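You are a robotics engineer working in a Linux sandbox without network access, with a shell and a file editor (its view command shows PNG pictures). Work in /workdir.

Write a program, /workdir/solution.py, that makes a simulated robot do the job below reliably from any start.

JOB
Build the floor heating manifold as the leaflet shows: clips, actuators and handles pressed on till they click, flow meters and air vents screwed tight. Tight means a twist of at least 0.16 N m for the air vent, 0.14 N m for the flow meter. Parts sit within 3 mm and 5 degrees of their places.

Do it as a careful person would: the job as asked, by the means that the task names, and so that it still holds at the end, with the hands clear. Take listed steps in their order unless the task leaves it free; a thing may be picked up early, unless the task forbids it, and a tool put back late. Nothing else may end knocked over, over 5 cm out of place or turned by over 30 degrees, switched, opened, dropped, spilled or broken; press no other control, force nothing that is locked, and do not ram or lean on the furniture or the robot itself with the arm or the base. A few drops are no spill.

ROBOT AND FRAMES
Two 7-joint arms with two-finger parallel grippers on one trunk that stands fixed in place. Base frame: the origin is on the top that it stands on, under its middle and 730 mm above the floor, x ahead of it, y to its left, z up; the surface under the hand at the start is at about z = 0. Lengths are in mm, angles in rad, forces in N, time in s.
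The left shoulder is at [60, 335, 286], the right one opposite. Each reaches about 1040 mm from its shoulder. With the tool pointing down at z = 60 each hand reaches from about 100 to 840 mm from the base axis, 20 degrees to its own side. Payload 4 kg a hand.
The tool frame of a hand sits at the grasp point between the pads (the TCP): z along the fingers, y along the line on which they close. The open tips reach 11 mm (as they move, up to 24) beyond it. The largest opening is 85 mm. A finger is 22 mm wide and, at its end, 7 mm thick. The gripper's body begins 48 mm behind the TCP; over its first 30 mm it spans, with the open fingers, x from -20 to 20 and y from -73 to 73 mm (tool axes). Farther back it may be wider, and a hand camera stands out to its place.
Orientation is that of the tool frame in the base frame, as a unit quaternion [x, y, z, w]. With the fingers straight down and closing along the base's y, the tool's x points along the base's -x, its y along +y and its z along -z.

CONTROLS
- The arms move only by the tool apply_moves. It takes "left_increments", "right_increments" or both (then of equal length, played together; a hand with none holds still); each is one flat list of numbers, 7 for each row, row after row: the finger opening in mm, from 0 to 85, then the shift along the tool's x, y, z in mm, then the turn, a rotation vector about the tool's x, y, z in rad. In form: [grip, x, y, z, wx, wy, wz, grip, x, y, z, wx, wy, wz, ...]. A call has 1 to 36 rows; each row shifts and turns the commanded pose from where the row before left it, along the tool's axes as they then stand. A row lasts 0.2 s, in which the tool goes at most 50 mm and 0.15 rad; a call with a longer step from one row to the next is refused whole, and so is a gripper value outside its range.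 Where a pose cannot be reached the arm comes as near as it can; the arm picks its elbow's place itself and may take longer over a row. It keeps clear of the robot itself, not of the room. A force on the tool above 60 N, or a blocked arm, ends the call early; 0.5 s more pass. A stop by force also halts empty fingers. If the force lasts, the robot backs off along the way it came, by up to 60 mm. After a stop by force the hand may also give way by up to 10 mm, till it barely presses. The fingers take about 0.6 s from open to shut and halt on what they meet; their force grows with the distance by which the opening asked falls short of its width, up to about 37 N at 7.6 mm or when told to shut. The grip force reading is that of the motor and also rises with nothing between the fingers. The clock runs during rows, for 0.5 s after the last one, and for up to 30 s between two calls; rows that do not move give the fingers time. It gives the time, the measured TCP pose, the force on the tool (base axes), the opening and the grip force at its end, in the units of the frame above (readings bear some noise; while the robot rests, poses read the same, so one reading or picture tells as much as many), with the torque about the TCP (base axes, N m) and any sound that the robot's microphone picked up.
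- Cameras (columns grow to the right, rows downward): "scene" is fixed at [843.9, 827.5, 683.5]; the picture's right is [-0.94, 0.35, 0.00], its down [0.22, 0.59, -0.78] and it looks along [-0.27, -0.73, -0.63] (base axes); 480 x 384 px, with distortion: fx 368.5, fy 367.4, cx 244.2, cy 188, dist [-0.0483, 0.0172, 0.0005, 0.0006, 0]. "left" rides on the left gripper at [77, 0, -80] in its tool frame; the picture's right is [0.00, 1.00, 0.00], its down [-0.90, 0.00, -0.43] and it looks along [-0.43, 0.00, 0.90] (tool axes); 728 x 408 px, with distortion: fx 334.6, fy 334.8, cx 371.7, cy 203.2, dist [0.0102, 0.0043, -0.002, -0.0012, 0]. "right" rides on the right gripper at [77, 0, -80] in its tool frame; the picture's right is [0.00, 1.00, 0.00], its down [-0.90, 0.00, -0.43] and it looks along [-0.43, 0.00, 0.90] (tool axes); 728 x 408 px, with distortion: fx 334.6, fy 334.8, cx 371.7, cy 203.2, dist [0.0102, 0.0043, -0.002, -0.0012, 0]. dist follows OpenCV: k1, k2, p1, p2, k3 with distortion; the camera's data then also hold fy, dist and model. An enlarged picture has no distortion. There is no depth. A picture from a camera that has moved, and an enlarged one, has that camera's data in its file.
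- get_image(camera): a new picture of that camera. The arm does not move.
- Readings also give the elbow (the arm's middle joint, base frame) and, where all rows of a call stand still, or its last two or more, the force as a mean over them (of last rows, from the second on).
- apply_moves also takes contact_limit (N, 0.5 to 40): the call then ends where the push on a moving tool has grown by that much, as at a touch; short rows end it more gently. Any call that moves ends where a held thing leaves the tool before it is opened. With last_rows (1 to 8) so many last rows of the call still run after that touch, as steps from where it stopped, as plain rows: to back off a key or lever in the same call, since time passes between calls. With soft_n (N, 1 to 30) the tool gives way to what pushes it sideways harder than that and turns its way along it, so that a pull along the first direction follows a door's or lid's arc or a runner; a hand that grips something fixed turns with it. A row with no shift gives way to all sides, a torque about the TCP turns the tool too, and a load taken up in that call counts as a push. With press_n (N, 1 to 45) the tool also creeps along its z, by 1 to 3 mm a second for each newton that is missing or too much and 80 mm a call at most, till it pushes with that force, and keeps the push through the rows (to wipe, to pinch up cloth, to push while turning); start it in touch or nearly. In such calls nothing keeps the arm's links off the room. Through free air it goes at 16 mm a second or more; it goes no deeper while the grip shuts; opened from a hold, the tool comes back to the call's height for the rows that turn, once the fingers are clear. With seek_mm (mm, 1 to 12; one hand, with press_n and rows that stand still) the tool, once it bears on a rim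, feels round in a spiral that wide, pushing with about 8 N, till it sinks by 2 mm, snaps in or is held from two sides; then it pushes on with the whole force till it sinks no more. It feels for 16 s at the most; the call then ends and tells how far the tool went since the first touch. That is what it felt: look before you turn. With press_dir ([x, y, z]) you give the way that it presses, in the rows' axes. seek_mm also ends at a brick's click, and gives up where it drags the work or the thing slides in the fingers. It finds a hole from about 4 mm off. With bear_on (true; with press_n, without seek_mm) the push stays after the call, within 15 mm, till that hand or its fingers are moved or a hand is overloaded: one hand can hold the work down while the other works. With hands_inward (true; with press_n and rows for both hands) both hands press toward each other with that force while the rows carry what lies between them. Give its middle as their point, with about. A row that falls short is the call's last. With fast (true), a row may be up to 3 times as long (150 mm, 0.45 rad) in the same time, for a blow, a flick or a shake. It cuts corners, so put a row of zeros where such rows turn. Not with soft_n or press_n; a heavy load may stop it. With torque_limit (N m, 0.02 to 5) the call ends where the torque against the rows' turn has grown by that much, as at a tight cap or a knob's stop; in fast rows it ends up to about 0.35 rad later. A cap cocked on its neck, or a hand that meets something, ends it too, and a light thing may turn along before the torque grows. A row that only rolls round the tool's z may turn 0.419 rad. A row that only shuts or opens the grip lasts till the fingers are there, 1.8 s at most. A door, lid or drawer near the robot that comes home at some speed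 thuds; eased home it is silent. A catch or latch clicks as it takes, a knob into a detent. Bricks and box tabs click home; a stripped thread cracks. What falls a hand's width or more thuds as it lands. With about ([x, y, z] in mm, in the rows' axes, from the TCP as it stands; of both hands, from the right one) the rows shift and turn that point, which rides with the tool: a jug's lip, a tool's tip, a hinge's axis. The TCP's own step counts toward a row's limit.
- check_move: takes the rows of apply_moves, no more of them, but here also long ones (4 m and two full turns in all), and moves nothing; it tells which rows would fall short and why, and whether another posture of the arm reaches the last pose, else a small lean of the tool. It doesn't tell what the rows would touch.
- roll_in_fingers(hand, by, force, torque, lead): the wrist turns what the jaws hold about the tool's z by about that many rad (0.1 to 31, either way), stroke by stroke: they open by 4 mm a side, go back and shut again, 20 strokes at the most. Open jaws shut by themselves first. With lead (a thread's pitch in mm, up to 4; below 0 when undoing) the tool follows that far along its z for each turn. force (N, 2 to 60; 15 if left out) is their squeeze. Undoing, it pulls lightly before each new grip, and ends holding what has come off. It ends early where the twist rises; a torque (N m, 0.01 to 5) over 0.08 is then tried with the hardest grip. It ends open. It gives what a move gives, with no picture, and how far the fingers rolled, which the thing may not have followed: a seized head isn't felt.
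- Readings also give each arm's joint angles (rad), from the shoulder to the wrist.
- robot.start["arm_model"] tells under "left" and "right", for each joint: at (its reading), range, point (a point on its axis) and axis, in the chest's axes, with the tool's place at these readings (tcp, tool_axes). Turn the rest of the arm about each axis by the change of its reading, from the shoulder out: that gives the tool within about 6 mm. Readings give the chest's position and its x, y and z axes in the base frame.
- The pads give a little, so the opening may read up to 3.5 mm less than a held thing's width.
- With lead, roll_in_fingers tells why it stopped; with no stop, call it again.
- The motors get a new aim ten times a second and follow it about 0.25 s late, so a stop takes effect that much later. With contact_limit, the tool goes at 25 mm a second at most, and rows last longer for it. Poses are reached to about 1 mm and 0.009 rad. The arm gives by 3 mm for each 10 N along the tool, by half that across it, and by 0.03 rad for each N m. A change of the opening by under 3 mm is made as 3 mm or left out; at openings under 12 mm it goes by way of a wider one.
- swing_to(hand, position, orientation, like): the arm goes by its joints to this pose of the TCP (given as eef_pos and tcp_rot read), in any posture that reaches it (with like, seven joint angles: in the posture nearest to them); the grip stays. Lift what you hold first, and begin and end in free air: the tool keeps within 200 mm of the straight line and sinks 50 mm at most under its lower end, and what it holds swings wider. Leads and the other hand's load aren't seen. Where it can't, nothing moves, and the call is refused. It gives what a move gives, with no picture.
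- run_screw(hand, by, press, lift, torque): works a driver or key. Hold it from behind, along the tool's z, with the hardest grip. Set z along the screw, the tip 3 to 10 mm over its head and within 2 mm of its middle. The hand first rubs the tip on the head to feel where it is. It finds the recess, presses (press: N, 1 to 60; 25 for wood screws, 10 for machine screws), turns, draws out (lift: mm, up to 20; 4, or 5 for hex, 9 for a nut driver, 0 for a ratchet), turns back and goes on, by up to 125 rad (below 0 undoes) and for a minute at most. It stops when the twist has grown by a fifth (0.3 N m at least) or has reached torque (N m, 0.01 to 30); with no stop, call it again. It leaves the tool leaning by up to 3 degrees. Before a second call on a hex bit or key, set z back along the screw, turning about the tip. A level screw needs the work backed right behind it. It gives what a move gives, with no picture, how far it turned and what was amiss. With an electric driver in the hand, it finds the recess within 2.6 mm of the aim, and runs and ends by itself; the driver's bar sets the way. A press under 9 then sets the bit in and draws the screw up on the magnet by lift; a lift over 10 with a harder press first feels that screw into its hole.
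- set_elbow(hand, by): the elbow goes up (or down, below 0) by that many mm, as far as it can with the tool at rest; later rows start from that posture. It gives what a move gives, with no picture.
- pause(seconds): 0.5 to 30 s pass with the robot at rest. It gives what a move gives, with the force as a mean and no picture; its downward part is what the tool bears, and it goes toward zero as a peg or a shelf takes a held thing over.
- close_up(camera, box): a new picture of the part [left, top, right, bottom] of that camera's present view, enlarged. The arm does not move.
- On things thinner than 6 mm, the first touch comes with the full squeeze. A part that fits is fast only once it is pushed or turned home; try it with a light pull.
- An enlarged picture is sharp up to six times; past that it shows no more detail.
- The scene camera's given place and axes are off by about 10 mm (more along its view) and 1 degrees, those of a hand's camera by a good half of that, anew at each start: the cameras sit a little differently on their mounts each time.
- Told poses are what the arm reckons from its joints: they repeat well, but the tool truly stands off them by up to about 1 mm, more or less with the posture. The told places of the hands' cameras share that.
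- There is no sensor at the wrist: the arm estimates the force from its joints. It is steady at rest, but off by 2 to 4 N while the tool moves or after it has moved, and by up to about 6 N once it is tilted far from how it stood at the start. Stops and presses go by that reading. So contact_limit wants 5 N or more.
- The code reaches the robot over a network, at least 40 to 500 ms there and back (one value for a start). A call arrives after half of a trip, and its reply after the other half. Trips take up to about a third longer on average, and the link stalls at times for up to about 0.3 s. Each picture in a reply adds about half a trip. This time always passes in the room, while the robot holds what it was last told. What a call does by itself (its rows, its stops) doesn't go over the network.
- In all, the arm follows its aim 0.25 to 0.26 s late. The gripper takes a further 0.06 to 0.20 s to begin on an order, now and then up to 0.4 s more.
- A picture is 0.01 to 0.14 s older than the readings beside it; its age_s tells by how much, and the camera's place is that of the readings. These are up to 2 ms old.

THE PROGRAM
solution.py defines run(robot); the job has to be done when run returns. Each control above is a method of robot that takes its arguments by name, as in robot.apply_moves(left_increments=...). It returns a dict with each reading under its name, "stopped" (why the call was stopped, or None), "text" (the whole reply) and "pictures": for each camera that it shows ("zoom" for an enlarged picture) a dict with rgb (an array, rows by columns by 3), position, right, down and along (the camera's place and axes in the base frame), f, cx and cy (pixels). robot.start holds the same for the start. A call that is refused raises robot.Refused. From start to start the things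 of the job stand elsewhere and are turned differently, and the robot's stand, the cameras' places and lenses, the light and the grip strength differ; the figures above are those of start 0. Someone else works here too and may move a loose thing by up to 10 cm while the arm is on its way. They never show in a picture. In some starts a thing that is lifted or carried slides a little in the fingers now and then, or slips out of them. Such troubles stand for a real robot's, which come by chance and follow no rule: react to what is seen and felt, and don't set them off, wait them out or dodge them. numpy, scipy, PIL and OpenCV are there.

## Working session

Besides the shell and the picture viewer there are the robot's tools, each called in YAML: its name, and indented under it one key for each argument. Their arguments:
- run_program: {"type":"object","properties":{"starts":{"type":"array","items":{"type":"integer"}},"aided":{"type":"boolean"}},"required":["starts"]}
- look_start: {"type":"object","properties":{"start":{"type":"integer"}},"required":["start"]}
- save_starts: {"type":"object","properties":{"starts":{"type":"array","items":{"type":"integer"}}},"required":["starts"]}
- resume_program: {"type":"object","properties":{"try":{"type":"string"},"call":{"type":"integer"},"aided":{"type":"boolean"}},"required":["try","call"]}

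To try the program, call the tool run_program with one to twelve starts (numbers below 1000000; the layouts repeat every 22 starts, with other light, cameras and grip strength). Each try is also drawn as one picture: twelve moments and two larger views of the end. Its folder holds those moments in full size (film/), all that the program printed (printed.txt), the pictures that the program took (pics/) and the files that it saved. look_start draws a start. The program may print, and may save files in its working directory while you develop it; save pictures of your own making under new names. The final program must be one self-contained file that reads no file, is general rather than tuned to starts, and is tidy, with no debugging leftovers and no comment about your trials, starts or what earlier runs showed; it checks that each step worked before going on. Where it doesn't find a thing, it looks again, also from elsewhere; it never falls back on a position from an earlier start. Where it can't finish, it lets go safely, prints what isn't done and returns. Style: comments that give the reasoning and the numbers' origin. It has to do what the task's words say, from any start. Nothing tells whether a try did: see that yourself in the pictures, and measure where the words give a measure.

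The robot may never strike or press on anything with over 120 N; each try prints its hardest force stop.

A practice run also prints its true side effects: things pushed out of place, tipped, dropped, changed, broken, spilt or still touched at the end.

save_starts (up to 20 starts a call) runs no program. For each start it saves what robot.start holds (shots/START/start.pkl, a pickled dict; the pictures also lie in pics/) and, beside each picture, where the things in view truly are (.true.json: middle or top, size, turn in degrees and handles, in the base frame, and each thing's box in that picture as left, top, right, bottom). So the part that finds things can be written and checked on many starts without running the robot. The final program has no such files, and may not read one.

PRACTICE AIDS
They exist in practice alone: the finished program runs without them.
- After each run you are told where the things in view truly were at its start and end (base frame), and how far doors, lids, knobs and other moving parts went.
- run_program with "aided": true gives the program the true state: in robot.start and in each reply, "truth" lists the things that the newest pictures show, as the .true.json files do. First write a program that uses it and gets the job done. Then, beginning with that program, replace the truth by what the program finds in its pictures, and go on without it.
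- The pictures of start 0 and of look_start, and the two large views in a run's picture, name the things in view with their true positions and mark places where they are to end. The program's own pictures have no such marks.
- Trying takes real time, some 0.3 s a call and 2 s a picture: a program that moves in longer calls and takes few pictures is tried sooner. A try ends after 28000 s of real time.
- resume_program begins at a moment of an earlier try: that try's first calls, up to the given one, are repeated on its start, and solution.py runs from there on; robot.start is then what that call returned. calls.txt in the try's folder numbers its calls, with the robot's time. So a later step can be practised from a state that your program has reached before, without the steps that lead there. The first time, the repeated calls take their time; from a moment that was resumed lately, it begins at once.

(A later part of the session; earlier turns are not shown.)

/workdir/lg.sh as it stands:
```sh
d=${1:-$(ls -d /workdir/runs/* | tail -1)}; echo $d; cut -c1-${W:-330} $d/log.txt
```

run_program:
  starts: [0,1,2,3,4,5,6,7,8,9]

```text
start 0: the program ran to its end; ended at 230 s after 91 calls; force stops 0; side effects: mf bar blue is still touched; picture: runs/019_start0/film.png
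truly, at the start (base frame, mm): flow bar middle [582.0, 40.0, 52.0], turned 90.0 degrees; dial thermometer middle [642.0, 383.0, 36.0], turned 90.0 degrees; return bar middle [648.0, 40.0, 52.0], turned 90.0 degrees; dial thermometer middle [642.0, 313.0, 36.0], turned 90.0 degrees; saddle clip middle [623.0, -399.0, 22.0], turned 18.0 degrees; saddle clip middle [692.0, -388.0, 9.0], turned 155.0 degrees; saddle clip middle [593.0, -297.0, 24.0], turned -21.0 degrees; saddle clip middle [672.0, -190.0, 24.0], turned 29.0 degrees; flow meter middle [333.0, 303.0, 11.0], turned 172.0 degrees; flow meter middle [508.0, 519.0, 11.0], turned -48.0 degrees; flow meter middle [421.0, 269.0, 26.0], turned -43.0 degrees; flow meter middle [412.0, 416.0, 26.0], turned -175.0 degrees; air vent middle [554.0, 279.0, 30.0], turned -159.0 degrees; air vent middle [477.0, 402.0, 30.0], turned -158.0 degrees; loop actuator middle [485.0, -222.0, 40.0], turned 90.0 degrees; loop actuator middle [497.0, -413.0, 19.0], turned -87.0 degrees
truly, at the end (base frame, mm): flow bar middle [584.0, 41.0, 55.0], turned 89.0 degrees; dial thermometer middle [642.0, 383.0, 36.0], turned 90.0 degrees; return bar middle [648.0, 41.0, 52.0], turned 90.0 degrees; dial thermometer middle [642.0, 313.0, 36.0], turned 90.0 degrees; saddle clip middle [623.0, -399.0, 22.0], turned 18.0 degrees; saddle clip middle [692.0, -388.0, 9.0], turned 155.0 degrees; saddle clip middle [593.0, -297.0, 24.0], turned -21.0 degrees; saddle clip middle [672.0, -190.0, 24.0], turned 29.0 degrees; flow meter middle [333.0, 303.0, 11.0], turned 172.0 degrees; flow meter middle [508.0, 519.0, 11.0], turned -48.0 degrees; flow meter middle [421.0, 269.0, 26.0], turned -43.0 degrees; flow meter middle [412.0, 416.0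, 26.0], turned -175.0 degrees; air vent middle [554.0, 279.0, 30.0], turned -159.0 degrees; air vent middle [477.0, 402.0, 30.0], turned -158.0 degrees; loop actuator middle [485.0, -222.0, 40.0], turned 90.0 degrees; loop actuator middle [497.0, -413.0, 19.0], turned -87.0 degrees

start 1: the program ran to its end; ended at 2254 s after 770 calls; force stops 0; side effects: none; picture: runs/019_start1/film.png
truly, at the start (base frame, mm): flow bar middle [582.0, 40.0, 52.0], turned 90.0 degrees; dial thermometer middle [642.0, 383.0, 36.0], turned 90.0 degrees; return bar middle [648.0, 40.0, 52.0], turned 90.0 degrees; dial thermometer middle [642.0, 313.0, 36.0], turned 90.0 degrees; saddle clip middle [600.0, -190.0, 24.0], turned -29.0 degrees; saddle clip middle [676.0, -411.0, 14.0], turned -22.0 degrees; saddle clip middle [621.0, -296.0, 24.0], turned 172.0 degrees; saddle clip middle [571.0, -251.0, 24.0], turned -102.0 degrees; flow meter middle [552.0, 311.0, 26.0], turned -91.0 degrees; flow meter middle [639.0, 441.0, 26.0], turned -21.0 degrees; flow meter middle [468.0, 250.0, 28.0], turned 100.0 degrees; flow meter middle [581.0, 435.0, 26.0], turned 81.0 degrees; air vent middle [529.0, 256.0, 30.0], turned -135.0 degrees; air vent middle [511.0, 369.0, 30.0], turned 59.0 degrees; loop actuator middle [395.0, -139.0, 34.0], turned 74.0 degrees; loop actuator middle [477.0, -353.0, 34.0], turned 92.0 degrees
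truly, at the end (base frame, mm): flow bar middle [407.0, 41.0, 65.0], turned 90.0 degrees; dial thermometer middle [642.0, 383.0, 36.0], turned 90.0 degrees; return bar middle [503.0, 41.0, 63.0], turned 90.0 degrees; dial thermometer middle [642.0, 313.0, 36.0], turned 90.0 degrees; saddle clip middle [503.0, 178.0, 69.0], turned 90.0 degrees; saddle clip middle [676.0, -411.0, 14.0], turned -22.0 degrees; saddle clip middle [407.0, 177.0, 69.0], turned 90.0 degrees; saddle clip middle [503.0, -42.0, 69.0], turned -90.0 degrees; flow meter middle [407.0, -6.0, 115.0], turned 67.0 degrees; flow meter middle [407.0, 44.0, 111.0], turned 97.0 degrees; flow meter middle [407.0, 144.0, 110.0], turned 63.0 degrees; flow meter middle [407.0, 94.0, 110.0], turned 50.0 degrees; air vent middle [503.0, 213.0, 106.0], turned -58.0 degrees; air vent middle [407.0, 214.0, 106.0], turned 46.0 degrees; loop actuator middle [392.0, -145.0, 34.0], turned 156.0 degrees; loop actuator middle [503.0, 93.0, 106.0], turned 78.0 degrees

start 2: the program ran to its end; ended at 2170 s after 799 calls; force stops 0; side effects: none; picture: runs/019_start2/film.png
truly, at the start (base frame, mm): flow bar middle [582.0, 40.0, 52.0], turned 90.0 degrees; dial thermometer middle [642.0, 383.0, 36.0], turned 90.0 degrees; return bar middle [648.0, 40.0, 52.0], turned 90.0 degrees; dial thermometer middle [642.0, 313.0, 36.0], turned 90.0 degrees; saddle clip middle [598.0, -205.0, 24.0], turned 101.0 degrees; saddle clip middle [568.0, -247.0, 29.0], turned 90.0 degrees; saddle clip middle [665.0, -281.0, 24.0], turned 27.0 degrees; saddle clip middle [597.0, -365.0, 24.0], turned -79.0 degrees; flow meter middle [626.0, 253.0, 26.0], turned -111.0 degrees; flow meter middle [566.0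, 384.0, 26.0], turned -34.0 degrees; flow meter middle [527.0, 263.0, 26.0], turned -5.0 degrees; flow meter middle [427.0, 407.0, 26.0], turned 119.0 degrees; air vent middle [433.0, 257.0, 30.0], turned -117.0 degrees; air vent middle [379.0, 416.0, 30.0], turned -57.0 degrees; loop actuator middle [299.0, -239.0, 19.0], turned 178.0 degrees; loop actuator middle [456.0, -151.0, 34.0], turned -177.0 degrees
truly, at the end (base frame, mm): flow bar middle [405.0, 42.0, 63.0], turned 90.0 degrees; dial thermometer middle [405.0, -73.0, 96.0], turned 99.0 degrees; return bar middle [501.0, 41.0, 63.0], turned 90.0 degrees; dial thermometer middle [501.0, -75.0, 96.0], turned 90.0 degrees; saddle clip middle [405.0, 179.0, 69.0], turned -89.0 degrees; saddle clip middle [405.0, -42.0, 70.0], turned 90.0 degrees; saddle clip middle [502.0, 178.0, 69.0], turned 90.0 degrees; saddle clip middle [502.0, -42.0, 69.0], turned -90.0 degrees; flow meter middle [405.0, -6.0, 109.0], turned -95.0 degrees; flow meter middle [405.0, 144.0, 109.0], turned 95.0 degrees; flow meter middle [405.0, 44.0, 109.0], turned 94.0 degrees; flow meter middle [405.0, 94.0, 109.0], turned -47.0 degrees; air vent middle [501.0, 214.0, 106.0], turned -37.0 degrees; air vent middle [405.0, 214.0, 106.0], turned 91.0 degrees; loop actuator middle [501.0, -6.0, 106.0], turned 138.0 degrees; loop actuator middle [501.0, 94.0, 106.0], turned -95.0 degrees

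start 3: the program ran to its end; ended at 2226 s after 714 calls; force stops 0; side effects: none; picture: runs/019_start3/film.png
truly, at the start (base frame, mm): flow bar middle [582.0, 40.0, 52.0], turned 90.0 degrees; dial thermometer middle [642.0, 383.0, 36.0], turned 90.0 degrees; return bar middle [648.0, 40.0, 52.0], turned 90.0 degrees; dial thermometer middle [642.0, 313.0, 36.0], turned 90.0 degrees; saddle clip middle [568.0, -197.0, 29.0], turned 90.0 degrees; saddle clip middle [672.0, -393.0, 17.0], turned -90.0 degrees; saddle clip middle [555.0, -247.0, 24.0], turned 64.0 degrees; saddle clip middle [525.0, -409.0, 14.0], turned -153.0 degrees; flow meter middle [392.0, 506.0, 11.0], turned -53.0 degrees; flow meter middle [380.0, 424.0, 26.0], turned 147.0 degrees; flow meter middle [556.0, 320.0, 26.0], turned 136.0 degrees; flow meter middle [623.0, 427.0, 26.0], turned -81.0 degrees; air vent middle [226.0, 337.0, 15.0], turned 167.0 degrees; air vent middle [495.0, 443.0, 30.0], turned -112.0 degrees; loop actuator middle [468.0, -295.0, 34.0], turned 152.0 degrees; loop actuator middle [442.0, -151.0, 34.0], turned 160.0 degrees
truly, at the end (base frame, mm): flow bar middle [407.0, 41.0, 65.0], turned 90.0 degrees; dial thermometer middle [642.0, 383.0, 36.0], turned 90.0 degrees; return bar middle [503.0, 40.0, 63.0], turned 90.0 degrees; dial thermometer middle [642.0, 313.0, 36.0], turned 90.0 degrees; saddle clip middle [406.0, 177.0, 69.0], turned 90.0 degrees; saddle clip middle [503.0, 178.0, 69.0], turned -90.0 degrees; saddle clip middle [503.0, -42.0, 69.0], turned -90.0 degrees; saddle clip middle [525.0, -409.0, 14.0], turned -153.0 degrees; flow meter middle [407.0, 44.0, 111.0], turned -107.0 degrees; flow meter middle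 [407.0, 144.0, 110.0], turned 23.0 degrees; flow meter middle [407.0, 94.0, 110.0], turned 141.0 degrees; flow meter middle [407.0, -6.0, 111.0], turned 87.0 degrees; air vent middle [503.0, 213.0, 106.0], turned -117.0 degrees; air vent middle [407.0, 214.0, 106.0], turned 81.0 degrees; loop actuator middle [503.0, 143.0, 106.0], turned -103.0 degrees; loop actuator middle [503.0, 43.0, 106.0], turned -53.0 degrees

start 4: the program ran to its end; ended at 1297 s after 465 calls; force stops 1, the hardest at 60 N; side effects: mf meter3 is still touched; picture: runs/019_start4/film.png
truly, at the start (base frame, mm): flow bar middle [582.0, 40.0, 52.0], turned 90.0 degrees; dial thermometer middle [642.0, 383.0, 36.0], turned 90.0 degrees; return bar middle [648.0, 40.0, 52.0], turned 90.0 degrees; dial thermometer middle [642.0, 313.0, 36.0], turned 90.0 degrees; saddle clip middle [617.0, -292.0, 24.0], turned 83.0 degrees; saddle clip middle [682.0, -289.0, 21.0], turned 53.0 degrees; saddle clip middle [528.0, -310.0, 24.0], turned -132.0 degrees; saddle clip middle [538.0, -400.0, 22.0], turned 174.0 degrees; flow meter middle [561.0, 324.0, 26.0], turned 150.0 degrees; flow meter middle [423.0, 324.0, 26.0], turned -24.0 degrees; flow meter middle [652.0, 255.0, 26.0], turned -55.0 degrees; flow meter middle [364.0, 348.0, 23.0], turned -106.0 degrees; air vent middle [543.0, 274.0, 30.0], turned -168.0 degrees; air vent middle [473.0, 330.0, 30.0], turned -96.0 degrees; loop actuator middle [472.0, -210.0, 34.0], turned 122.0 degrees; loop actuator middle [415.0, -154.0, 34.0], turned 33.0 degrees
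truly, at the end (base frame, mm): flow bar middle [484.0, 419.0, 50.0], turned 115.0 degrees; dial thermometer middle [642.0, 383.0, 36.0], turned 90.0 degrees; return bar middle [502.0, 40.0, 63.0], turned 90.0 degrees; dial thermometer middle [643.0, 312.0, 36.0], turned 89.0 degrees; saddle clip middle [503.0, -42.0, 69.0], turned 90.0 degrees; saddle clip middle [502.0, 178.0, 69.0], turned -90.0 degrees; saddle clip middle [539.0, -401.0, 21.0], turned 176.0 degrees; flow meter middle [457.0, 465.0, 101.0], turned 93.0 degrees; flow meter middle [423.0, 324.0, 26.0], turned -18.0 degrees; flow meter middle [479.0, 420.0, 102.0], turned -130.0 degrees; flow meter middle [437.0, 511.0, 95.0], turned 129.0 degrees; air vent middle [500.0, 263.0, 30.0], turned -157.0 degrees; air vent middle [473.0, 330.0, 30.0], turned -96.0 degrees; loop actuator middle [472.0, -210.0, 34.0], turned 122.0 degrees; loop actuator middle [415.0, -152.0, 34.0], turned 36.0 degrees; loop actuator middle [500.0, -443.0, 19.0], turned 115.0 degrees

start 5: the program ran to its end; ended at 2346 s after 885 calls; force stops 0; side effects: mf handle blue is still touched; picture: runs/019_start5/film.png
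truly, at the start (base frame, mm): flow bar middle [582.0, 40.0, 52.0], turned 90.0 degrees; dial thermometer middle [642.0, 383.0, 36.0], turned 90.0 degrees; return bar middle [648.0, 40.0, 52.0], turned 90.0 degrees; dial thermometer middle [642.0, 313.0, 36.0], turned 90.0 degrees; saddle clip middle [613.0, -195.0, 24.0], turned 2.0 degrees; saddle clip middle [554.0, -354.0, 24.0], turned 36.0 degrees; saddle clip middle [627.0, -340.0, 24.0], turned -156.0 degrees; saddle clip middle [668.0, -404.0, 9.0], turned -169.0 degrees; flow meter middle [518.0, 299.0, 26.0], turned -178.0 degrees; flow meter middle [430.0, 450.0, 26.0], turned 74.0 degrees; flow meter middle [453.0, 264.0, 26.0], turned -11.0 degrees; flow meter middle [374.0, 374.0, 26.0], turned 60.0 degrees; air vent middle [629.0, 257.0, 30.0], turned -127.0 degrees; air vent middle [557.0, 432.0, 30.0], turned 95.0 degrees; loop actuator middle [396.0, -213.0, 34.0], turned -79.0 degrees; loop actuator middle [464.0, -231.0, 34.0], turned 81.0 degrees
truly, at the end (base frame, mm): flow bar middle [406.0, 40.0, 63.0], turned 90.0 degrees; dial thermometer middle [642.0, 383.0, 36.0], turned 90.0 degrees; return bar middle [503.0, 40.0, 63.0], turned 90.0 degrees; dial thermometer middle [642.0, 313.0, 36.0], turned 90.0 degrees; saddle clip middle [502.0, -42.0, 69.0], turned -90.0 degrees; saddle clip middle [406.0, -42.0, 69.0], turned -90.0 degrees; saddle clip middle [406.0, 178.0, 69.0], turned -90.0 degrees; saddle clip middle [502.0, 178.0, 69.0], turned -90.0 degrees; flow meter middle [406.0, -8.0, 109.0], turned -30.0 degrees; flow meter middle [406.0, 142.0, 109.0], turned 114.0 degrees; flow meter middle [406.0, 42.0, 109.0], turned 108.0 degrees; flow meter middle [406.0, 92.0, 109.0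], turned 49.0 degrees; air vent middle [502.0, 212.0, 106.0], turned 52.0 degrees; air vent middle [406.0, 212.0, 106.0], turned 120.0 degrees; loop actuator middle [503.0, -8.0, 106.0], turned -138.0 degrees; loop actuator middle [502.0, 142.0, 106.0], turned -72.0 degrees

start 6: the program ran to its end; ended at 1608 s after 528 calls; force stops 0; side effects: mf vent2 is still touched; picture: runs/019_start6/film.png
truly, at the start (base frame, mm): flow bar middle [511.0, -29.0, 52.0], turned 45.0 degrees; dial thermometer middle [795.0, 170.0, 36.0], turned 45.0 degrees; return bar middle [558.0, -76.0, 52.0], turned 45.0 degrees; dial thermometer middle [746.0, 121.0, 36.0], turned 45.0 degrees; saddle clip middle [388.0, -233.0, 24.0], turned 65.0 degrees; saddle clip middle [205.0, -343.0, 17.0], turned -128.0 degrees; saddle clip middle [294.0, -246.0, 24.0], turned 78.0 degrees; saddle clip middle [227.0, -293.0, 29.0], turned 45.0 degrees; flow meter middle [685.0, 186.0, 26.0], turned 150.0 degrees; flow meter middle [913.0, 229.0, 11.0], turned 162.0 degrees; flow meter middle [710.0, -10.0, 11.0], turned -38.0 degrees; flow meter middle [805.0, 255.0, 26.0], turned 84.0 degrees; air vent middle [626.0, 161.0, 30.0], turned 150.0 degrees; air vent middle [743.0, 308.0, 30.0], turned 81.0 degrees; loop actuator middle [278.0, -150.0, 34.0], turned -155.0 degrees; loop actuator middle [172.0, -237.0, 34.0], turned 160.0 degrees
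truly, at the end (base frame, mm): flow bar middle [386.0, 95.0, 63.0], turned 45.0 degrees; dial thermometer middle [795.0, 170.0, 36.0], turned 45.0 degrees; return bar middle [454.0, 28.0, 63.0], turned 45.0 degrees; dial thermometer middle [746.0, 121.0, 36.0], turned 45.0 degrees; saddle clip middle [484.0, 193.0, 69.0], turned -135.0 degrees; saddle clip middle [551.0, 125.0, 69.0], turned 45.0 degrees; saddle clip middle [396.0, -31.0, 69.0], turned 45.0 degrees; saddle clip middle [328.0, 37.0, 69.0], turned 45.0 degrees; flow meter middle [459.0, 168.0, 109.0], turned 55.0 degrees; flow meter middle [423.0, 133.0, 109.0], turned -160.0 degrees; flow meter middle [352.0, 62.0, 109.0], turned 171.0 degrees; flow meter middle [388.0, 97.0, 109.0], turned -83.0 degrees; air vent middle [625.0, 161.0, 30.0], turned 150.0 degrees; air vent middle [753.0, 293.0, 118.0], turned -109.0 degrees; loop actuator middle [278.0, -150.0, 34.0], turned -155.0 degrees; loop actuator middle [172.0, -237.0, 34.0], turned 160.0 degrees

start 7: the program ran to its end; ended at 2369 s after 890 calls; force stops 0; side effects: mf handle red is still touched; picture: runs/019_start7/film.png
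truly, at the start (base frame, mm): flow bar middle [582.0, -10.0, 52.0], turned 90.0 degrees; dial thermometer middle [642.0, 333.0, 36.0], turned 90.0 degrees; return bar middle [648.0, -10.0, 52.0], turned 90.0 degrees; dial thermometer middle [642.0, 263.0, 36.0], turned 90.0 degrees; saddle clip middle [692.0, -376.0, 20.0], turned 3.0 degrees; saddle clip middle [668.0, -254.0, 24.0], turned -32.0 degrees; saddle clip middle [568.0, -347.0, 29.0], turned 90.0 degrees; saddle clip middle [605.0, -403.0, 24.0], turned 142.0 degrees; flow meter middle [523.0, 226.0, 26.0], turned 20.0 degrees; flow meter middle [371.0, 327.0, 26.0], turned -110.0 degrees; flow meter middle [445.0, 427.0, 21.0], turned 111.0 degrees; flow meter middle [492.0, 387.0, 26.0], turned 23.0 degrees; air vent middle [419.0, 253.0, 30.0], turned -58.0 degrees; air vent middle [553.0, 306.0, 30.0], turned 23.0 degrees; loop actuator middle [371.0, -280.0, 34.0], turned -24.0 degrees; loop actuator middle [443.0, -196.0, 34.0], turned 145.0 degrees
truly, at the end (base frame, mm): flow bar middle [406.0, -10.0, 63.0], turned 90.0 degrees; dial thermometer middle [642.0, 333.0, 36.0], turned 90.0 degrees; return bar middle [502.0, -10.0, 63.0], turned 90.0 degrees; dial thermometer middle [642.0, 263.0, 36.0], turned 90.0 degrees; saddle clip middle [407.0, 128.0, 69.0], turned -90.0 degrees; saddle clip middle [503.0, -92.0, 69.0], turned -91.0 degrees; saddle clip middle [407.0, -92.0, 69.0], turned 90.0 degrees; saddle clip middle [503.0, 128.0, 69.0], turned 90.0 degrees; flow meter middle [406.0, -57.0, 109.0], turned 92.0 degrees; flow meter middle [406.0, 43.0, 109.0], turned 93.0 degrees; flow meter middle [406.0, -7.0, 109.0], turned 45.0 degrees; flow meter middle [406.0, 93.0, 109.0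], turned 77.0 degrees; air vent middle [502.0, 163.0, 106.0], turned -88.0 degrees; air vent middle [406.0, 163.0, 106.0], turned 44.0 degrees; loop actuator middle [502.0, 43.0, 106.0], turned -56.0 degrees; loop actuator middle [502.0, -57.0, 106.0], turned -62.0 degrees

start 8: the program ran to its end; ended at 2362 s after 872 calls; force stops 0; side effects: mf handle red is still touched; picture: runs/019_start8/film.png
truly, at the start (base frame, mm): flow bar middle [582.0, -10.0, 52.0], turned 90.0 degrees; dial thermometer middle [642.0, 333.0, 36.0], turned 90.0 degrees; return bar middle [648.0, -10.0, 52.0], turned 90.0 degrees; dial thermometer middle [642.0, 263.0, 36.0], turned 90.0 degrees; saddle clip middle [568.0, -247.0, 29.0], turned 90.0 degrees; saddle clip middle [581.0, -331.0, 24.0], turned -169.0 degrees; saddle clip middle [648.0, -368.0, 24.0], turned -117.0 degrees; saddle clip middle [530.0, -423.0, 24.0], turned -136.0 degrees; flow meter middle [256.0, 369.0, 11.0], turned 161.0 degrees; flow meter middle [656.0, 464.0, 11.0], turned -94.0 degrees; flow meter middle [381.0, 257.0, 26.0], turned 60.0 degrees; flow meter middle [573.0, 372.0, 26.0], turned -149.0 degrees; air vent middle [549.0, 283.0, 30.0], turned -14.0 degrees; air vent middle [513.0, 382.0, 30.0], turned -123.0 degrees; loop actuator middle [469.0, -241.0, 34.0], turned -63.0 degrees; loop actuator middle [479.0, -305.0, 34.0], turned -157.0 degrees
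truly, at the end (base frame, mm): flow bar middle [407.0, -8.0, 63.0], turned 90.0 degrees; dial thermometer middle [642.0, 333.0, 36.0], turned 90.0 degrees; return bar middle [503.0, -9.0, 63.0], turned 90.0 degrees; dial thermometer middle [642.0, 263.0, 36.0], turned 90.0 degrees; saddle clip middle [502.0, -92.0, 69.0], turned 90.0 degrees; saddle clip middle [502.0, 128.0, 69.0], turned 90.0 degrees; saddle clip middle [406.0, -92.0, 69.0], turned -90.0 degrees; saddle clip middle [406.0, 128.0, 69.0], turned -90.0 degrees; flow meter middle [407.0, 44.0, 109.0], turned 79.0 degrees; flow meter middle [407.0, -6.0, 109.0], turned 74.0 degrees; flow meter middle [407.0, 94.0, 109.0], turned 113.0 degrees; flow meter middle [407.0, -56.0, 109.0], turned 11.0 degrees; air vent middle [503.0, 163.0, 106.0], turned 80.0 degrees; air vent middle [407.0, 164.0, 106.0], turned 84.0 degrees; loop actuator middle [503.0, 43.0, 106.0], turned -66.0 degrees; loop actuator middle [503.0, -57.0, 106.0], turned 151.0 degrees

start 9: the program ran to its end; ended at 2407 s after 824 calls; force stops 0; side effects: none; picture: runs/019_start9/film.png
truly, at the start (base frame, mm): flow bar middle [582.0, 40.0, 52.0], turned 90.0 degrees; dial thermometer middle [642.0, 383.0, 36.0], turned 90.0 degrees; return bar middle [648.0, 40.0, 52.0], turned 90.0 degrees; dial thermometer middle [642.0, 313.0, 36.0], turned 90.0 degrees; saddle clip middle [568.0, -321.0, 24.0], turned -105.0 degrees; saddle clip middle [531.0, -402.0, 17.0], turned -47.0 degrees; saddle clip middle [630.0, -209.0, 24.0], turned 163.0 degrees; saddle clip middle [631.0, -323.0, 24.0], turned -60.0 degrees; flow meter middle [546.0, 269.0, 26.0], turned 8.0 degrees; flow meter middle [447.0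, 379.0, 26.0], turned 83.0 degrees; flow meter middle [482.0, 249.0, 26.0], turned -152.0 degrees; flow meter middle [392.0, 353.0, 26.0], turned 40.0 degrees; air vent middle [392.0, 460.0, 30.0], turned -163.0 degrees; air vent middle [535.0, 408.0, 30.0], turned -127.0 degrees; loop actuator middle [525.0, -178.0, 34.0], turned -14.0 degrees; loop actuator middle [485.0, -302.0, 40.0], turned 90.0 degrees
truly, at the end (base frame, mm): flow bar middle [406.0, 41.0, 63.0], turned 90.0 degrees; dial thermometer middle [642.0, 383.0, 36.0], turned 90.0 degrees; return bar middle [502.0, 41.0, 63.0], turned 90.0 degrees; dial thermometer middle [642.0, 313.0, 36.0], turned 90.0 degrees; saddle clip middle [406.0, 179.0, 69.0], turned -90.0 degrees; saddle clip middle [406.0, -41.0, 69.0], turned -90.0 degrees; saddle clip middle [502.0, 179.0, 69.0], turned 90.0 degrees; saddle clip middle [502.0, -41.0, 69.0], turned -90.0 degrees; flow meter middle [406.0, 94.0, 109.0], turned 66.0 degrees; flow meter middle [406.0, -6.0, 109.0], turned -60.0 degrees; flow meter middle [406.0, 44.0, 109.0], turned 104.0 degrees; flow meter middle [406.0, 144.0, 109.0], turned 98.0 degrees; air vent middle [502.0, 213.0, 106.0], turned 137.0 degrees; air vent middle [405.0, 214.0, 106.0], turned 87.0 degrees; loop actuator middle [502.0, 143.0, 106.0], turned -137.0 degrees; loop actuator middle [502.0, 43.0, 106.0], turned 120.0 degrees
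```

```bash
cd /workdir; for s in 0 1 2 3 4 5 6 7 8 9; do echo "--- $s"; grep -E '^(!!|LEFT|== end|Trace|[A-Za-z.<>_]*(Error|TimeUp|Stuck))' runs/019_start$s/log.txt | cut -c1-190 | head -22; done
```

```text
--- 0
!! #53 flow bar: the flow bar slipped out of the fingers
!! #71 flow bar: the hand met something on its way down to the flow bar
!! #81 flow bar: the hand met something on its way down to the flow bar
!! #91 flow bar: the hand met something on its way down to the flow bar
Traceback (most recent call last):
<run_path>.Stuck: flow bar: gave up
== end #91 cpu 45 pics 35 {'apply_moves': 402, 'sim': 230, 'get_image': 50, 'close_up': 6} 352 MB
--- 1
!! #105 clip at -110 mm on the flow bar: the clip does not click
!! #127 clip at -110 mm on the flow bar: the clip does not click
!! #136 clip at -110 mm on the flow bar: the clip is not where it was
!! #160 clip at -110 mm on the flow bar: the clip does not click
!! #160 GAVE UP clip at -110 mm on the flow bar: gave up
!! #183 clip at 110 mm on the flow bar: the clip does not click
!! #192 clip at 110 mm on the flow bar: the clip is not where it was
!! #281 clip at 110 mm on the return bar: the clip is not where it was
!! #471 flow meter at -25 mm on the flow bar: the flow meter does not find its seat
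!! #551 flow meter at -75 mm on the flow bar: the flow meter does not find its seat
!! #571 flow meter at -75 mm on the flow bar: the flow meter does not find its seat
!! #592 SCREW True 4.073209426870051
Traceback (most recent call last):
<run_path>.TimeUp
== end #770 cpu 182 pics 189 {'apply_moves': 3737, 'sim': 2253, 'get_image': 133, 'close_up': 183, 'swing_to': 23, 'roll_in_fingers': 1681} 350 MB
--- 2
!! #261 SCREW True -2.3427979372143994
!! #378 SCREW True -2.626115776472062
LEFT []
== end #799 cpu 156 pics 199 {'apply_moves': 3435, 'sim': 2169, 'get_image': 113, 'close_up': 146, 'swing_to': 30, 'roll_in_fingers': 1830} 350 MB
--- 3
!! #93 clip at -110 mm on the flow bar: the clip does not click
!! #115 clip at -110 mm on the flow bar: the clip does not click
!! #137 clip at -110 mm on the flow bar: the clip does not click
!! #161 clip at -110 mm on the flow bar: the clip does not click
!! #161 GAVE UP clip at -110 mm on the flow bar: gave up
!! #371 flow meter at -25 mm on the flow bar: the flow meter does not find its seat
!! #545 SCREW True 2.1432157292225895
!! #672 actuator at -25 mm on the return bar: the actuator is not where it was
Traceback (most recent call last):
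<run_path>.TimeUp
== end #714 cpu 149 pics 173 {'apply_moves': 3566, 'sim': 2225, 'get_image': 122, 'close_up': 175, 'swing_to': 36, 'roll_in_fingers': 1896} 350 MB
--- 4
!! #106 clip at -110 mm on the flow bar: the clip does not click
!! #115 clip at -110 mm on the flow bar: the clip is not where it was
!! #178 clip at -110 mm on the flow bar: the clip does not click
!! #190 clip at -110 mm on the flow bar: the clip is not where it was
!! #190 GAVE UP clip at -110 mm on the flow bar: gave up
!! #334 flow meter at 75 mm on the flow bar: a move was stopped: stopped in row 17 (left hand): the held thing left the tool; the commanded pose is now the measured one
!! #401 SCREW True 5.070866687574579
!! #457 flow meter at -25 mm on the flow bar: the flow meter does not find its seat
!! #458 flow meter at -25 mm on the flow bar: a move fell short
!! #461 flow meter at -25 mm on the flow bar: a swing fell short
!! #464 flow meter at -25 mm on the flow bar: a swing fell short
!! #464 GAVE UP flow meter at -25 mm on the flow bar: gave up
Traceback (most recent call last):
<run_path>.Stuck: flow meter at -25 mm on the flow bar: gave up
Traceback (most recent call last):
<run_path>.Stuck: a move fell short
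== end #465 cpu 136 pics 119 {'apply_moves': 2528, 'sim': 1297, 'get_image': 128, 'close_up': 121, 'swing_to': 42, 'roll_in_fingers': 386} 350 MB
--- 5
!! #218 clip at 110 mm on the return bar: a swing was refused: it found no way there; nothing moved
!! #328 flow meter at 25 mm on the flow bar: the flow meter is not where it was
!! #528 air vent at 145 mm on the return bar: the air vent is not where it was
Traceback (most recent call last):
<run_path>.TimeUp
== end #884 cpu 185 pics 217 {'apply_moves': 3650, 'sim': 2346, 'get_image': 123, 'close_up': 139, 'swing_to': 36, 'roll_in_fingers': 1821} 350 MB
--- 6
!! #193 clip at 110 mm on the return bar: a move was stopped: stopped in row 29 (right hand): the held thing left the tool; the commanded pose is now the measured one
!! #282 flow meter at 75 mm on the flow bar: the flow meter is not where it was
!! #500 air vent at 145 mm on the flow bar: the air vent slipped out of the fingers
!! #521 air vent at 145 mm on the flow bar: a swing was refused: it found no way there; nothing moved
!! #522 air vent at 145 mm on the flow bar: a swing was refused: it found no way there; nothing moved
!! #523 air vent at 145 mm on the flow bar: a swing was refused: it found no way there; nothing moved
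!! #523 GAVE UP air vent at 145 mm on the flow bar: gave up
Traceback (most recent call last):
Traceback (most recent call last):
<run_path>.Stuck: a swing was refused: it found no way there; nothing moved
== end #524 cpu 131 pics 135 {'apply_moves': 2567, 'sim': 1606, 'get_image': 121, 'close_up': 95, 'swing_to': 33, 'roll_in_fingers': 1209} 350 MB
--- 7
!! #145 clip at -110 mm on the return bar: a move was stopped: stopped in row 29 (right hand): the held thing left the tool; the commanded pose is now the measured one
!! #227 clip at 110 mm on the return bar: the clip is not where it was
!! #242 clip at 110 mm on the return bar: a move was stopped: stopped in row 28 (right hand): the held thing left the tool; the commanded pose is now the measured one
!! #377 flow meter at -25 mm on the flow bar: the flow meter is not where it was
!! #486 air vent at 145 mm on the flow bar: a move was stopped: stopped in row 4 (left hand): the held thing left the tool; the commanded pose is now the measured one
!! #619 actuator at 75 mm on the return bar: a move was stopped: stopped in row 5 (right hand): the held thing left the tool; the commanded pose is now the measured one
!! #680 actuator at 25 mm on the return bar: a move was stopped: stopped in row 20 (right hand): the held thing left the tool; the commanded pose is now the measured one
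!! #734 actuator at -25 mm on the return bar: a move was stopped: stopped in row 1 (right hand): the held thing left the tool; the commanded pose is now the measured one
!! #849 red handle at -193 mm on the flow bar: a move was stopped: stopped in row 22 (right hand): the held thing left the tool; the commanded pose is now the measured one
Traceback (most recent call last):
<run_path>.TimeUp
== end #890 cpu 177 pics 232 {'apply_moves': 3695, 'sim': 2369, 'get_image': 169, 'swing_to': 10, 'close_up': 160, 'roll_in_fingers': 1785} 349 MB
--- 8
!! #129 clip at 110 mm on the flow bar: something is in the way of the clip
!! #211 clip at 110 mm on the return bar: a swing fell short
!! #297 flow meter at 75 mm on the flow bar: the flow meter slipped out of the fingers
!! #627 SCREW True 2.0093947457377084
!! #659 actuator at 75 mm on the return bar: a move was stopped: stopped in row 8 (right hand): the held thing left the tool; the commanded pose is now the measured one
Traceback (most recent call last):
<run_path>.TimeUp
== end #872 cpu 189 pics 225 {'apply_moves': 3637, 'sim': 2361, 'get_image': 143, 'swing_to': 79, 'close_up': 125, 'roll_in_fingers': 1821} 349 MB
--- 9
!! #331 flow meter at -25 mm on the flow bar: something is in the way of the flow meter
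!! #468 air vent at 145 mm on the flow bar: a move was stopped: stopped in row 5 (left hand): the held thing left the tool; the commanded pose is now the measured one
!! #531 air vent at 145 mm on the return bar: the air vent slipped out of the fingers
!! #600 actuator at 75 mm on the return bar: the actuator slipped out of the fingers
!! #821 red handle at -193 mm on the flow bar: a move was stopped: stopped in row 11 (right hand): the held thing left the tool; the commanded pose is now the measured one
Traceback (most recent call last):
<run_path>.TimeUp
== end #824 cpu 170 pics 209 {'apply_moves': 3687, 'sim': 2407, 'get_image': 155, 'close_up': 158, 'swing_to': 26, 'roll_in_fingers': 1799} 350 MB
```

```bash
cd /workdir; for s in 1 3 4; do W=200 sh lg.sh runs/019_start$s | grep -v -E "hand |^  [a-z]+ ?[a-z]*\[" | awk '/== #.* bar red/{p=1} p{print; n++} /does not click/{exit}' | grep -v update | head -40; done
```

```text
== #45 bar red (cpu 40, pics 19, 369 s, sim 140)
  take l flow bar[ -28.7 -128.3   51.9] t0 q0.57 w30/48 c0.0 lean 0 z 61.9
   #48 see flow bar q0.60 [ 0.8  0.2 -0. ] [ 0.1 -0.  -0. ]
   #51 apply l {} [ -27.9 -127.9   62.8] F [ 0.  -1.2  1.4] Mz 0.26 w 30.0 
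   #54 apply l {'contact_limit': 8} [-28.6  47.7  75.6] F [ 0.7 -0.5 -5.9] Mz -0.01 w 30.0 STOP
   #59 see flow bar q0.58 [ 0.6 -0.6  0. ] [-0.  -0.   0.1]
== #59 bar blue (cpu 40, pics 21, 447 s, sim 167)
  take l return bar[ -28.6 -194.5   51.9] t0 q0.53 w30/48 c0.0 lean 0 z 61.9
   #61 see return bar q0.63 [0.6 0.3 0.2] [ 0.1 -0.   0.1]
   #63 apply l {} [ -28.4 -194.4   62.1] F [ 0.6 -1.1  0.5] Mz 0.01 w 30.0 
   #66 apply l {'contact_limit': 8} [-28.5 -47.9  73.2] F [ 0.9 -1.5 -6.1] Mz 0.03 w 30.0 STOP
   #71 see return bar q0.57 [0.2 0.2 0.1] [ 0.1 -0.   0.1]
== #71 fetch clip at -110 mm on the flow bar (cpu 41, pics 23, 509 s, sim 191)
  take r clip[-258.5 -145.5   24. ] t90 q0.65 w48/64 c1.3 lean -29 z 42.9
   #81 see clip q0.70 [-0.3  0.3 -0.2] [0.  0.1 0.1]
   #83 apply r {} [-264.4 -156.3   44.2] F [-1.3  0.2 -0.4] Mz 0.25 w 48.4 
   #88 apply r {'contact_limit': 5} [-197.5 -151.7   41.7] F [-0.2  1.2 -1.8] Mz 0.21 w 48.4 
  take r clip[-179.3 -141.6   29. ] t0 q0.55 w48/64 c0.3 lean 0 z 43.0
   #92 see clip q0.82 [-0.4 -1.3 -0.3] [ 0.   0.  -0.6]
   #94 apply r {} [-179.8 -143.8   44.3] F [-0.5 -1.4  0.4] Mz 0.10 w 48.4 
== #95 mount clip at -110 mm on the flow bar (cpu 49, pics 29, 669 s, sim 256)
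   #98 local bar 0.58 [-1.6  0.3  0. ]
   #100 apply r {'contact_limit': 5} [-111.2   47.6   87.4] F [-2.9 -2.   0.3] Mz 0.14 w 48.4 STOP
   #101 apply r {'press_n': 25} [-111.1   47.3   87.2] F [-9.2 -5.9 24.6] Mz 0.14 w 48.4 
   #102 apply r {'press_n': 36} [-110.9   47.1   86.6] F [-11.   -7.3  35.3] Mz 0.14 w 48.4 
   #103 apply r {'press_n': 45} [-110.    47.6   79.1] F [-8.9 -5.2 34.1] Mz 0.21 w 48.4 
   #105 apply r {'press_n': 2} [-110.7   47.6   79.4] F [-1.   1.6  1.2] Mz 0.15 w 48.4 
!! #105 clip at -110 mm on the flow bar: the clip does not click
== #45 bar red (cpu 33, pics 19, 350 s, sim 141)
  take l flow bar[ -28.4 -128.2   52. ] t0 q0.52 w30/48 c0.0 lean 0 z 62.0
   #48 see flow bar q0.52 [-0.4  0.9  0.1] [ 0.1 -0.  -0.1]
   #50 apply l {} [ -28.2 -127.    63.5] F [ 0.6 -1.2  1.7] Mz 0.00 w 30.0 
   #53 apply l {'contact_limit': 8} [-28.9  47.9  76.2] F [ 0.9  1.6 -3.6] Mz 0.06 w 30.0 STOP
   #58 see flow bar q0.57 [0. 0. 0.] [ 0.1 -0.  -0.1]
== #58 bar blue (cpu 33, pics 21, 425 s, sim 167)
  take l return bar[ -28.6 -194.4   51.9] t0 q0.50 w30/48 c0.0 lean 0 z 61.9
   #60 see return bar q0.56 [-0.2  0.9  0.2] [ 0.1 -0.  -0. ]
   #62 apply l {} [ -26.8 -193.    63.3] F [0.6 0.4 0.9] Mz 0.28 w 30.0 
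   #65 apply l {'contact_limit': 8} [-27.6 -47.1  74.7] F [-0.3  0.7 -4.5] Mz 0.11 w 30.0 STOP
   #70 see return bar q0.55 [-1.   1.1  0. ] [ 0.1 -0.  -0.1]
== #70 fetch clip at -110 mm on the flow bar (cpu 34, pics 23, 493 s, sim 191)
  take r clip[-265.  -114.1   29. ] t0 q0.74 w48/64 c0.3 lean 0 z 43.0
   #80 see clip q0.64 [ 0.6  0.1 -0.1] [-0.   0.   0.3]
   #82 apply r {} [-263.4 -113.1   44.6] F [0.3 0.6 0.8] Mz 0.19 w 48.4 
== #83 mount clip at -110 mm on the flow bar (cpu 39, pics 27, 578 s, sim 229)
   #86 local bar 0.31 [ 0.3 -0.3  0. ]
   #88 apply r {'contact_limit': 5} [-108.2   48.4   87.1] F [ 0.2 -1.1 -0.5] Mz 0.10 w 48.4 STOP
   #89 apply r {'press_n': 25} [-107.8   47.4   86.8] F [-5.  -6.2 25.3] Mz 0.06 w 48.4 
   #90 apply r {'press_n': 36} [-107.8   47.3   86.5] F [-6.1 -7.4 35.3] Mz 0.07 w 48.4 
   #91 apply r {'press_n': 45} [-107.2   47.3   83.2] F [-8.2 -7.9 42.1] Mz 0.08 w 48.4 
   #93 apply r {'press_n': 2} [-106.7   48.1   80. ] F [ 2.1 -1.   2. ] Mz 0.13 w 48.4 
!! #93 clip at -110 mm on the flow bar: the clip does not click
== #45 bar red (cpu 41, pics 19, 379 s, sim 150)
  take l flow bar[ -28.5 -128.2   52. ] t0 q0.55 w30/48 c0.0 lean 0 z 62.0
   #48 see flow bar q0.62 [0.3 0.5 0.1] [ 0.1 -0.  -0.1]
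   #50 apply l {} [ -28.  -128.4   62.6] F [1.2 0.1 3. ] Mz 0.01 w 30.1 
   #53 apply l {'contact_limit': 8} [-28.6  47.1  75.9] F [ 0.7  0.6 -3.8] Mz -0.01 w 30.1 STOP
   #58 see flow bar q0.62 [ 0.8 -0.4  0. ] [-0. -0. -0.]
== #58 bar blue (cpu 41, pics 21, 460 s, sim 179)
  take l return bar[ -28.4 -194.6   52. ] t0 q0.51 w30/48 c0.0 lean 0 z 62.0
   #60 see return bar q0.62 [0.1 0.7 0.3] [ 0.2 -0.   0. ]
   #62 apply l {} [ -27.4 -193.3   63. ] F [0.3 0.  0.5] Mz -0.09 w 30.1 
   #65 apply l {'contact_limit': 8} [-27.2 -47.7  74.7] F [ 0.5  1.5 -2.4] Mz 0.31 w 30.1 STOP
   #70 see return bar q0.58 [0.1 0.8 0. ] [ 0.1 -0.   0. ]
== #70 fetch clip at -110 mm on the flow bar (cpu 42, pics 23, 538 s, sim 205)
   swing l [-0.9  0.2 -0.3  1.6  0.1  1.4  2.1] [-1.2  0.3 -0.8  1.6  0.2  1.4  2. ] off 4.2
  take r clip[-377.5  -74.4   24. ] t90 q0.64 w48/64 c1.2 lean -34 z 46.0
   #82 see clip q0.81 [ 0.7  0.1 -0.1] [ 0.  -0.  -0.2]
   #84 apply r {} [-388.9  -63.8   46.5] F [-1.7 -0.4 -0.2] Mz 0.01 w 48.4 
   #89 apply r {'contact_limit': 5} [-225.1 -141.3   46.7] F [-1.9  0.5 -1.9] Mz -0.04 w 48.4 
  take r clip[-200.3 -141.1   29. ] t0 q0.55 w48/64 c0.3 lean 0 z 43.0
   #93 see clip q0.80 [-2.2  0.4 -0.2] [ 0. -0. -0.]
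   #95 apply r {} [-203.8 -141.8   43.3] F [ 1.8 -1.  -0.1] Mz 0.06 w 48.4 
== #96 mount clip at -110 mm on the flow bar (cpu 49, pics 29, 724 s, sim 287)
   #99 local bar 0.58 [-0.8  0.   0. ]
   #101 apply r {'contact_limit': 5} [-111.7   47.3   86.6] F [1.2 0.9 1.2] Mz -0.05 w 48.4 STOP
   #102 apply r {'press_n': 25} [-111.2   47.    86.3] F [-4.4 -2.7 24.8] Mz 0.02 w 48.4 
   #103 apply r {'press_n': 36} [-111.    46.9   85.9] F [-6.7 -5.  35.5] Mz 0.05 w 48.4 
   #104 apply r {'press_n': 45} [-110.1   47.1   79.1] F [-10.1  -5.6  42.4] Mz -0.05 w 48.4 
   #106 apply r {'press_n': 2} [-110.6   47.    76.3] F [-0.9  3.   2. ] Mz -0.03 w 48.4 
!! #106 clip at -110 mm on the flow bar: the clip does not click
```

```bash
cd /workdir; W=200 sh lg.sh runs/019_start0 | tail -32; W=200 sh lg.sh runs/019_start2 | awk '/== #.* bar red/{p=1} p{print; n++} n>14{exit}'
```

```text
runs/019_start0
survey [453.3  68.4   0. ] 90.0 ['flow bar[ -28.5 -128.2   51.9] t0 q0.56', 'return bar[ -28.6 -194.4   51.7] t0 q0.54', 'leaflet[-87.5 236.8 132. ] t0 q0.00'] 
  clip[-466.9 -169.9   20.4] t159 q0.69; clip[-257.8 -218.3   24. ] t89 q0.63; clip[-456.1 -239.8    6. ] t89 q0.57; clip[-365.3 -140.1   24. ] t90 q0.56; flow meter[347.8  41.3  26.3] t96 q0.80; flow
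== #45 bar red (cpu 34, pics 19, 298 s, sim 126)
  take l flow bar[ -28.5 -128.2   51.9] t0 q0.56 w30/48 c0.0 lean 0 z 61.9
   #48 see flow bar q0.60 [-0.6 -0.2  0.2] [ 0.1 -0.  -0. ]
   #51 apply l {} [ -28.7 -128.    63.1] F [0.7 0.3 2.7] Mz 0.03 w 30.0 
   #52 apply l {} [ -28.2 -127.8  107.5] F [-0.7  1.8 -1.1] Mz -0.08 w 0.0 stopped in row 4 (left hand): the held thing left the tool; the commanded pose is now the measured one
!! #53 flow bar: the flow bar slipped out of the fingers
  #61 update [-27.3  48.6] blue handle[ 34.7 -33.   35.7] t45 q0.42
== #61 bar red (cpu 41, pics 23, 378 s, sim 158)
  take l flow bar[ -28.4 -130.    55. ] t15 q0.61 w30/48 c0.0 lean -15 z 64.7
   #70 see flow bar q0.53 [ 0.4 -0.1  0. ] [ 0.1 -0.   0. ]
   #71 apply l {'contact_limit': 8} [ -28.1 -133.5   71.4] F [-0.5  1.   3. ] Mz 0.03 w 48.5 STOP
!! #71 flow bar: the hand met something on its way down to the flow bar
== #72 bar red (cpu 42, pics 27, 443 s, sim 190)
  take l flow bar[ -28.3 -130.    55.1] t15 q0.60 w30/48 c0.0 lean -15 z 64.8
   #80 see flow bar q0.54 [ 0.2 -0.2 -0. ] [0.  0.  0.1]
   #81 apply l {'contact_limit': 8} [ -27.4 -131.    71.4] F [0.7 2.4 1. ] Mz 0.13 w 48.5 STOP
!! #81 flow bar: the hand met something on its way down to the flow bar
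== #82 bar red (cpu 44, pics 31, 491 s, sim 211)
  take l flow bar[ -28.3 -130.    55.3] t15 q0.60 w30/48 c0.0 lean -15 z 64.9
   #90 see flow bar q0.54 [-0.  -0.3 -0. ] [0.  0.  0.2]
   #91 apply l {'contact_limit': 8} [ -28.5 -133.4   72. ] F [-1.5  2.1  1.8] Mz 0.11 w 48.5 STOP
!! #91 flow bar: the hand met something on its way down to the flow bar
Traceback (most recent call last):
  File "solution.py", line 1889, in run
  File "solution.py", line 1898, in EXTRA
  File "solution.py", line 1750, in persist
<run_path>.Stuck: flow bar: gave up

== end #91 cpu 45 pics 35 {'apply_moves': 402, 'sim': 230, 'get_image': 50, 'close_up': 6} 352 MB
== #43 bar red (cpu 35, pics 19, 301 s, sim 115)
  take l flow bar[ -28.7 -128.2   52.2] t0 q0.52 w30/48 c0.0 lean 0 z 62.2
   #46 see flow bar q0.56 [ 1.1 -0.5 -0. ] [ 0.1 -0.   0. ]
   #48 apply l {} [ -26.5 -128.3   62.2] F [-0.3 -1.4  3.5] Mz 0.15 w 29.9 
   #51 apply l {'contact_limit': 8} [-27.6  47.9  72.9] F [ 1.5 -3.5 -2. ] Mz 0.18 w 29.9 STOP
   #56 see flow bar q0.60 [-0.3 -0.   0.1] [ 0.  -0.   0.1]
== #56 bar blue (cpu 35, pics 21, 370 s, sim 139)
  take l return bar[ -28.6 -194.6   52.1] t0 q0.47 w30/48 c0.0 lean 0 z 62.1
   #58 see return bar q0.59 [ 1.1 -0.1  0.3] [ 0.1 -0.   0. ]
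   #60 apply l {} [ -26.8 -194.3   62. ] F [ 2.8 -2.2  0.2] Mz 0.09 w 29.9 
   #63 apply l {'contact_limit': 8} [-27.5 -48.1  72.8] F [ 1.7 -1.  -4.6] Mz 0.09 w 29.9 STOP
   #68 see return bar q0.58 [-0.  -0.6  0.1] [ 0.1 -0.  -0. ]
== #68 fetch clip at -110 mm on the flow bar (cpu 36, pics 23, 435 s, sim 159)
  #75 update [-316.6 -112.7] clip[-316.3 -113.7   29. ] t0 q0.68; red handle[-358.7 -120.    23.5] t89 q0.80; clip[-274.3 -143.9   24. ] t90 q0.67; clip[-350.7 -210.5   24. ] t90 q0.73
  take r clip[-316.3 -113.7   29. ] t0 q0.68 w48/64 c0.3 lean 0 z 43.0
```

```bash
cd /workdir; ls runs/019_start2/pics | wc -l; ls runs/019_start2/pics | sed -n 1,12p | tr '\n' ' '; head -12 runs/019_start2/calls.txt | cut -c1-150; grep '^==' runs/019_start2/log.txt | cut -c1-110; cat runs/019_start2/printed.txt | head
```

```text
404
000_left.json 000_left.png 000_right.json 000_right.png 000_scene.json 000_scene.png 006_left.json 006_left.png 008_left.json 008_left.png 011_left.json 011_left.png 1 0.8 s apply_moves
2 1.7 s apply_moves
3 4.3 s apply_moves
4 6.4 s apply_moves
5 6.5 s get_image
6 8.5 s apply_moves
7 8.6 s get_image
8 12.1 s apply_moves
9 12.2 s get_image
10 15.9 s apply_moves
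11 15.9 s get_image
12 20.6 s apply_moves
== #43 bar red (cpu 35, pics 19, 301 s, sim 115)
== #56 bar blue (cpu 35, pics 21, 370 s, sim 139)
== #68 fetch clip at -110 mm on the flow bar (cpu 36, pics 23, 435 s, sim 159)
== #81 mount clip at -110 mm on the flow bar (cpu 41, pics 27, 510 s, sim 194)
== #93 fetch clip at 110 mm on the flow bar (cpu 41, pics 30, 582 s, sim 211)
== #122 mount clip at 110 mm on the flow bar (cpu 48, pics 36, 728 s, sim 271)
== #133 fetch clip at -110 mm on the return bar (cpu 49, pics 39, 790 s, sim 288)
== #159 mount clip at -110 mm on the return bar (cpu 55, pics 45, 930 s, sim 344)
== #170 fetch clip at 110 mm on the return bar (cpu 55, pics 48, 987 s, sim 359)
== #215 mount clip at 110 mm on the return bar (cpu 63, pics 59, 1224 s, sim 458)
== #226 fetch flow meter at 75 mm on the flow bar (cpu 63, pics 62, 1282 s, sim 473)
== #252 mount flow meter at 75 mm on the flow bar (cpu 70, pics 68, 1413 s, sim 527)
== #265 fetch flow meter at 25 mm on the flow bar (cpu 71, pics 71, 1840 s, sim 653)
== #314 mount flow meter at 25 mm on the flow bar (cpu 83, pics 82, 2045 s, sim 758)
== #325 fetch flow meter at -25 mm on the flow bar (cpu 84, pics 85, 2409 s, sim 863)
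== #371 mount flow meter at -25 mm on the flow bar (cpu 96, pics 96, 2646 s, sim 969)
== #382 fetch flow meter at -75 mm on the flow bar (cpu 97, pics 99, 2993 s, sim 1076)
== #434 mount flow meter at -75 mm on the flow bar (cpu 105, pics 110, 3231 s, sim 1190)
== #445 fetch air vent at 145 mm on the flow bar (cpu 106, pics 113, 3515 s, sim 1288)
== #470 mount air vent at 145 mm on the flow bar (cpu 112, pics 119, 3648 s, sim 1349)
== #481 fetch air vent at 145 mm on the return bar (cpu 113, pics 122, 3972 s, sim 1455)
== #505 mount air vent at 145 mm on the return bar (cpu 116, pics 128, 4082 s, sim 1504)
== #518 fetch actuator at 75 mm on the return bar (cpu 117, pics 131, 4491 s, sim 1622)
== #543 mount actuator at 75 mm on the return bar (cpu 127, pics 137, 4626 s, sim 1688)
== #555 fetch actuator at 25 mm on the return bar (cpu 127, pics 140, 4676 s, sim 1704)
== #582 mount actuator at 25 mm on the return bar (cpu 136, pics 146, 4809 s, sim 1770)
== #594 fetch actuator at -25 mm on the return bar (cpu 136, pics 149, 4865 s, sim 1788)
== #619 mount actuator at -25 mm on the return bar (cpu 141, pics 155, 4968 s, sim 1839)
== #630 fetch actuator at -75 mm on the return bar (cpu 142, pics 158, 5013 s, sim 1854)
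== #655 mount actuator at -75 mm on the return bar (cpu 145, pics 164, 5122 s, sim 1907)
== #667 fetch red handle at -193 mm on the flow bar (cpu 145, pics 167, 5171 s, sim 1926)
== #695 mount red handle at -193 mm on the flow bar (cpu 147, pics 173, 5281 s, sim 1982)
== #710 fetch blue handle at -193 mm on the return bar (cpu 148, pics 176, 5388 s, sim 2007)
== #736 mount blue handle at -193 mm on the return bar (cpu 150, pics 182, 5497 s, sim 2061)
== #747 fetch red thermometer at -143 mm on the flow bar (cpu 151, pics 185, 5544 s, sim 2075)
== #765 mount red thermometer at -143 mm on the flow bar (cpu 153, pics 189, 5601 s, sim 2109)
== #776 fetch blue thermometer at -143 mm on the return bar (cpu 154, pics 192, 5660 s, sim 2128)
== #789 mount blue thermometer at -143 mm on the return bar (cpu 155, pics 196, 5710 s, sim 2152)
== end #799 cpu 156 pics 199 {'apply_moves': 3435, 'sim': 2169, 'get_image': 113, 'close_up': 146, 'swing_to':
```

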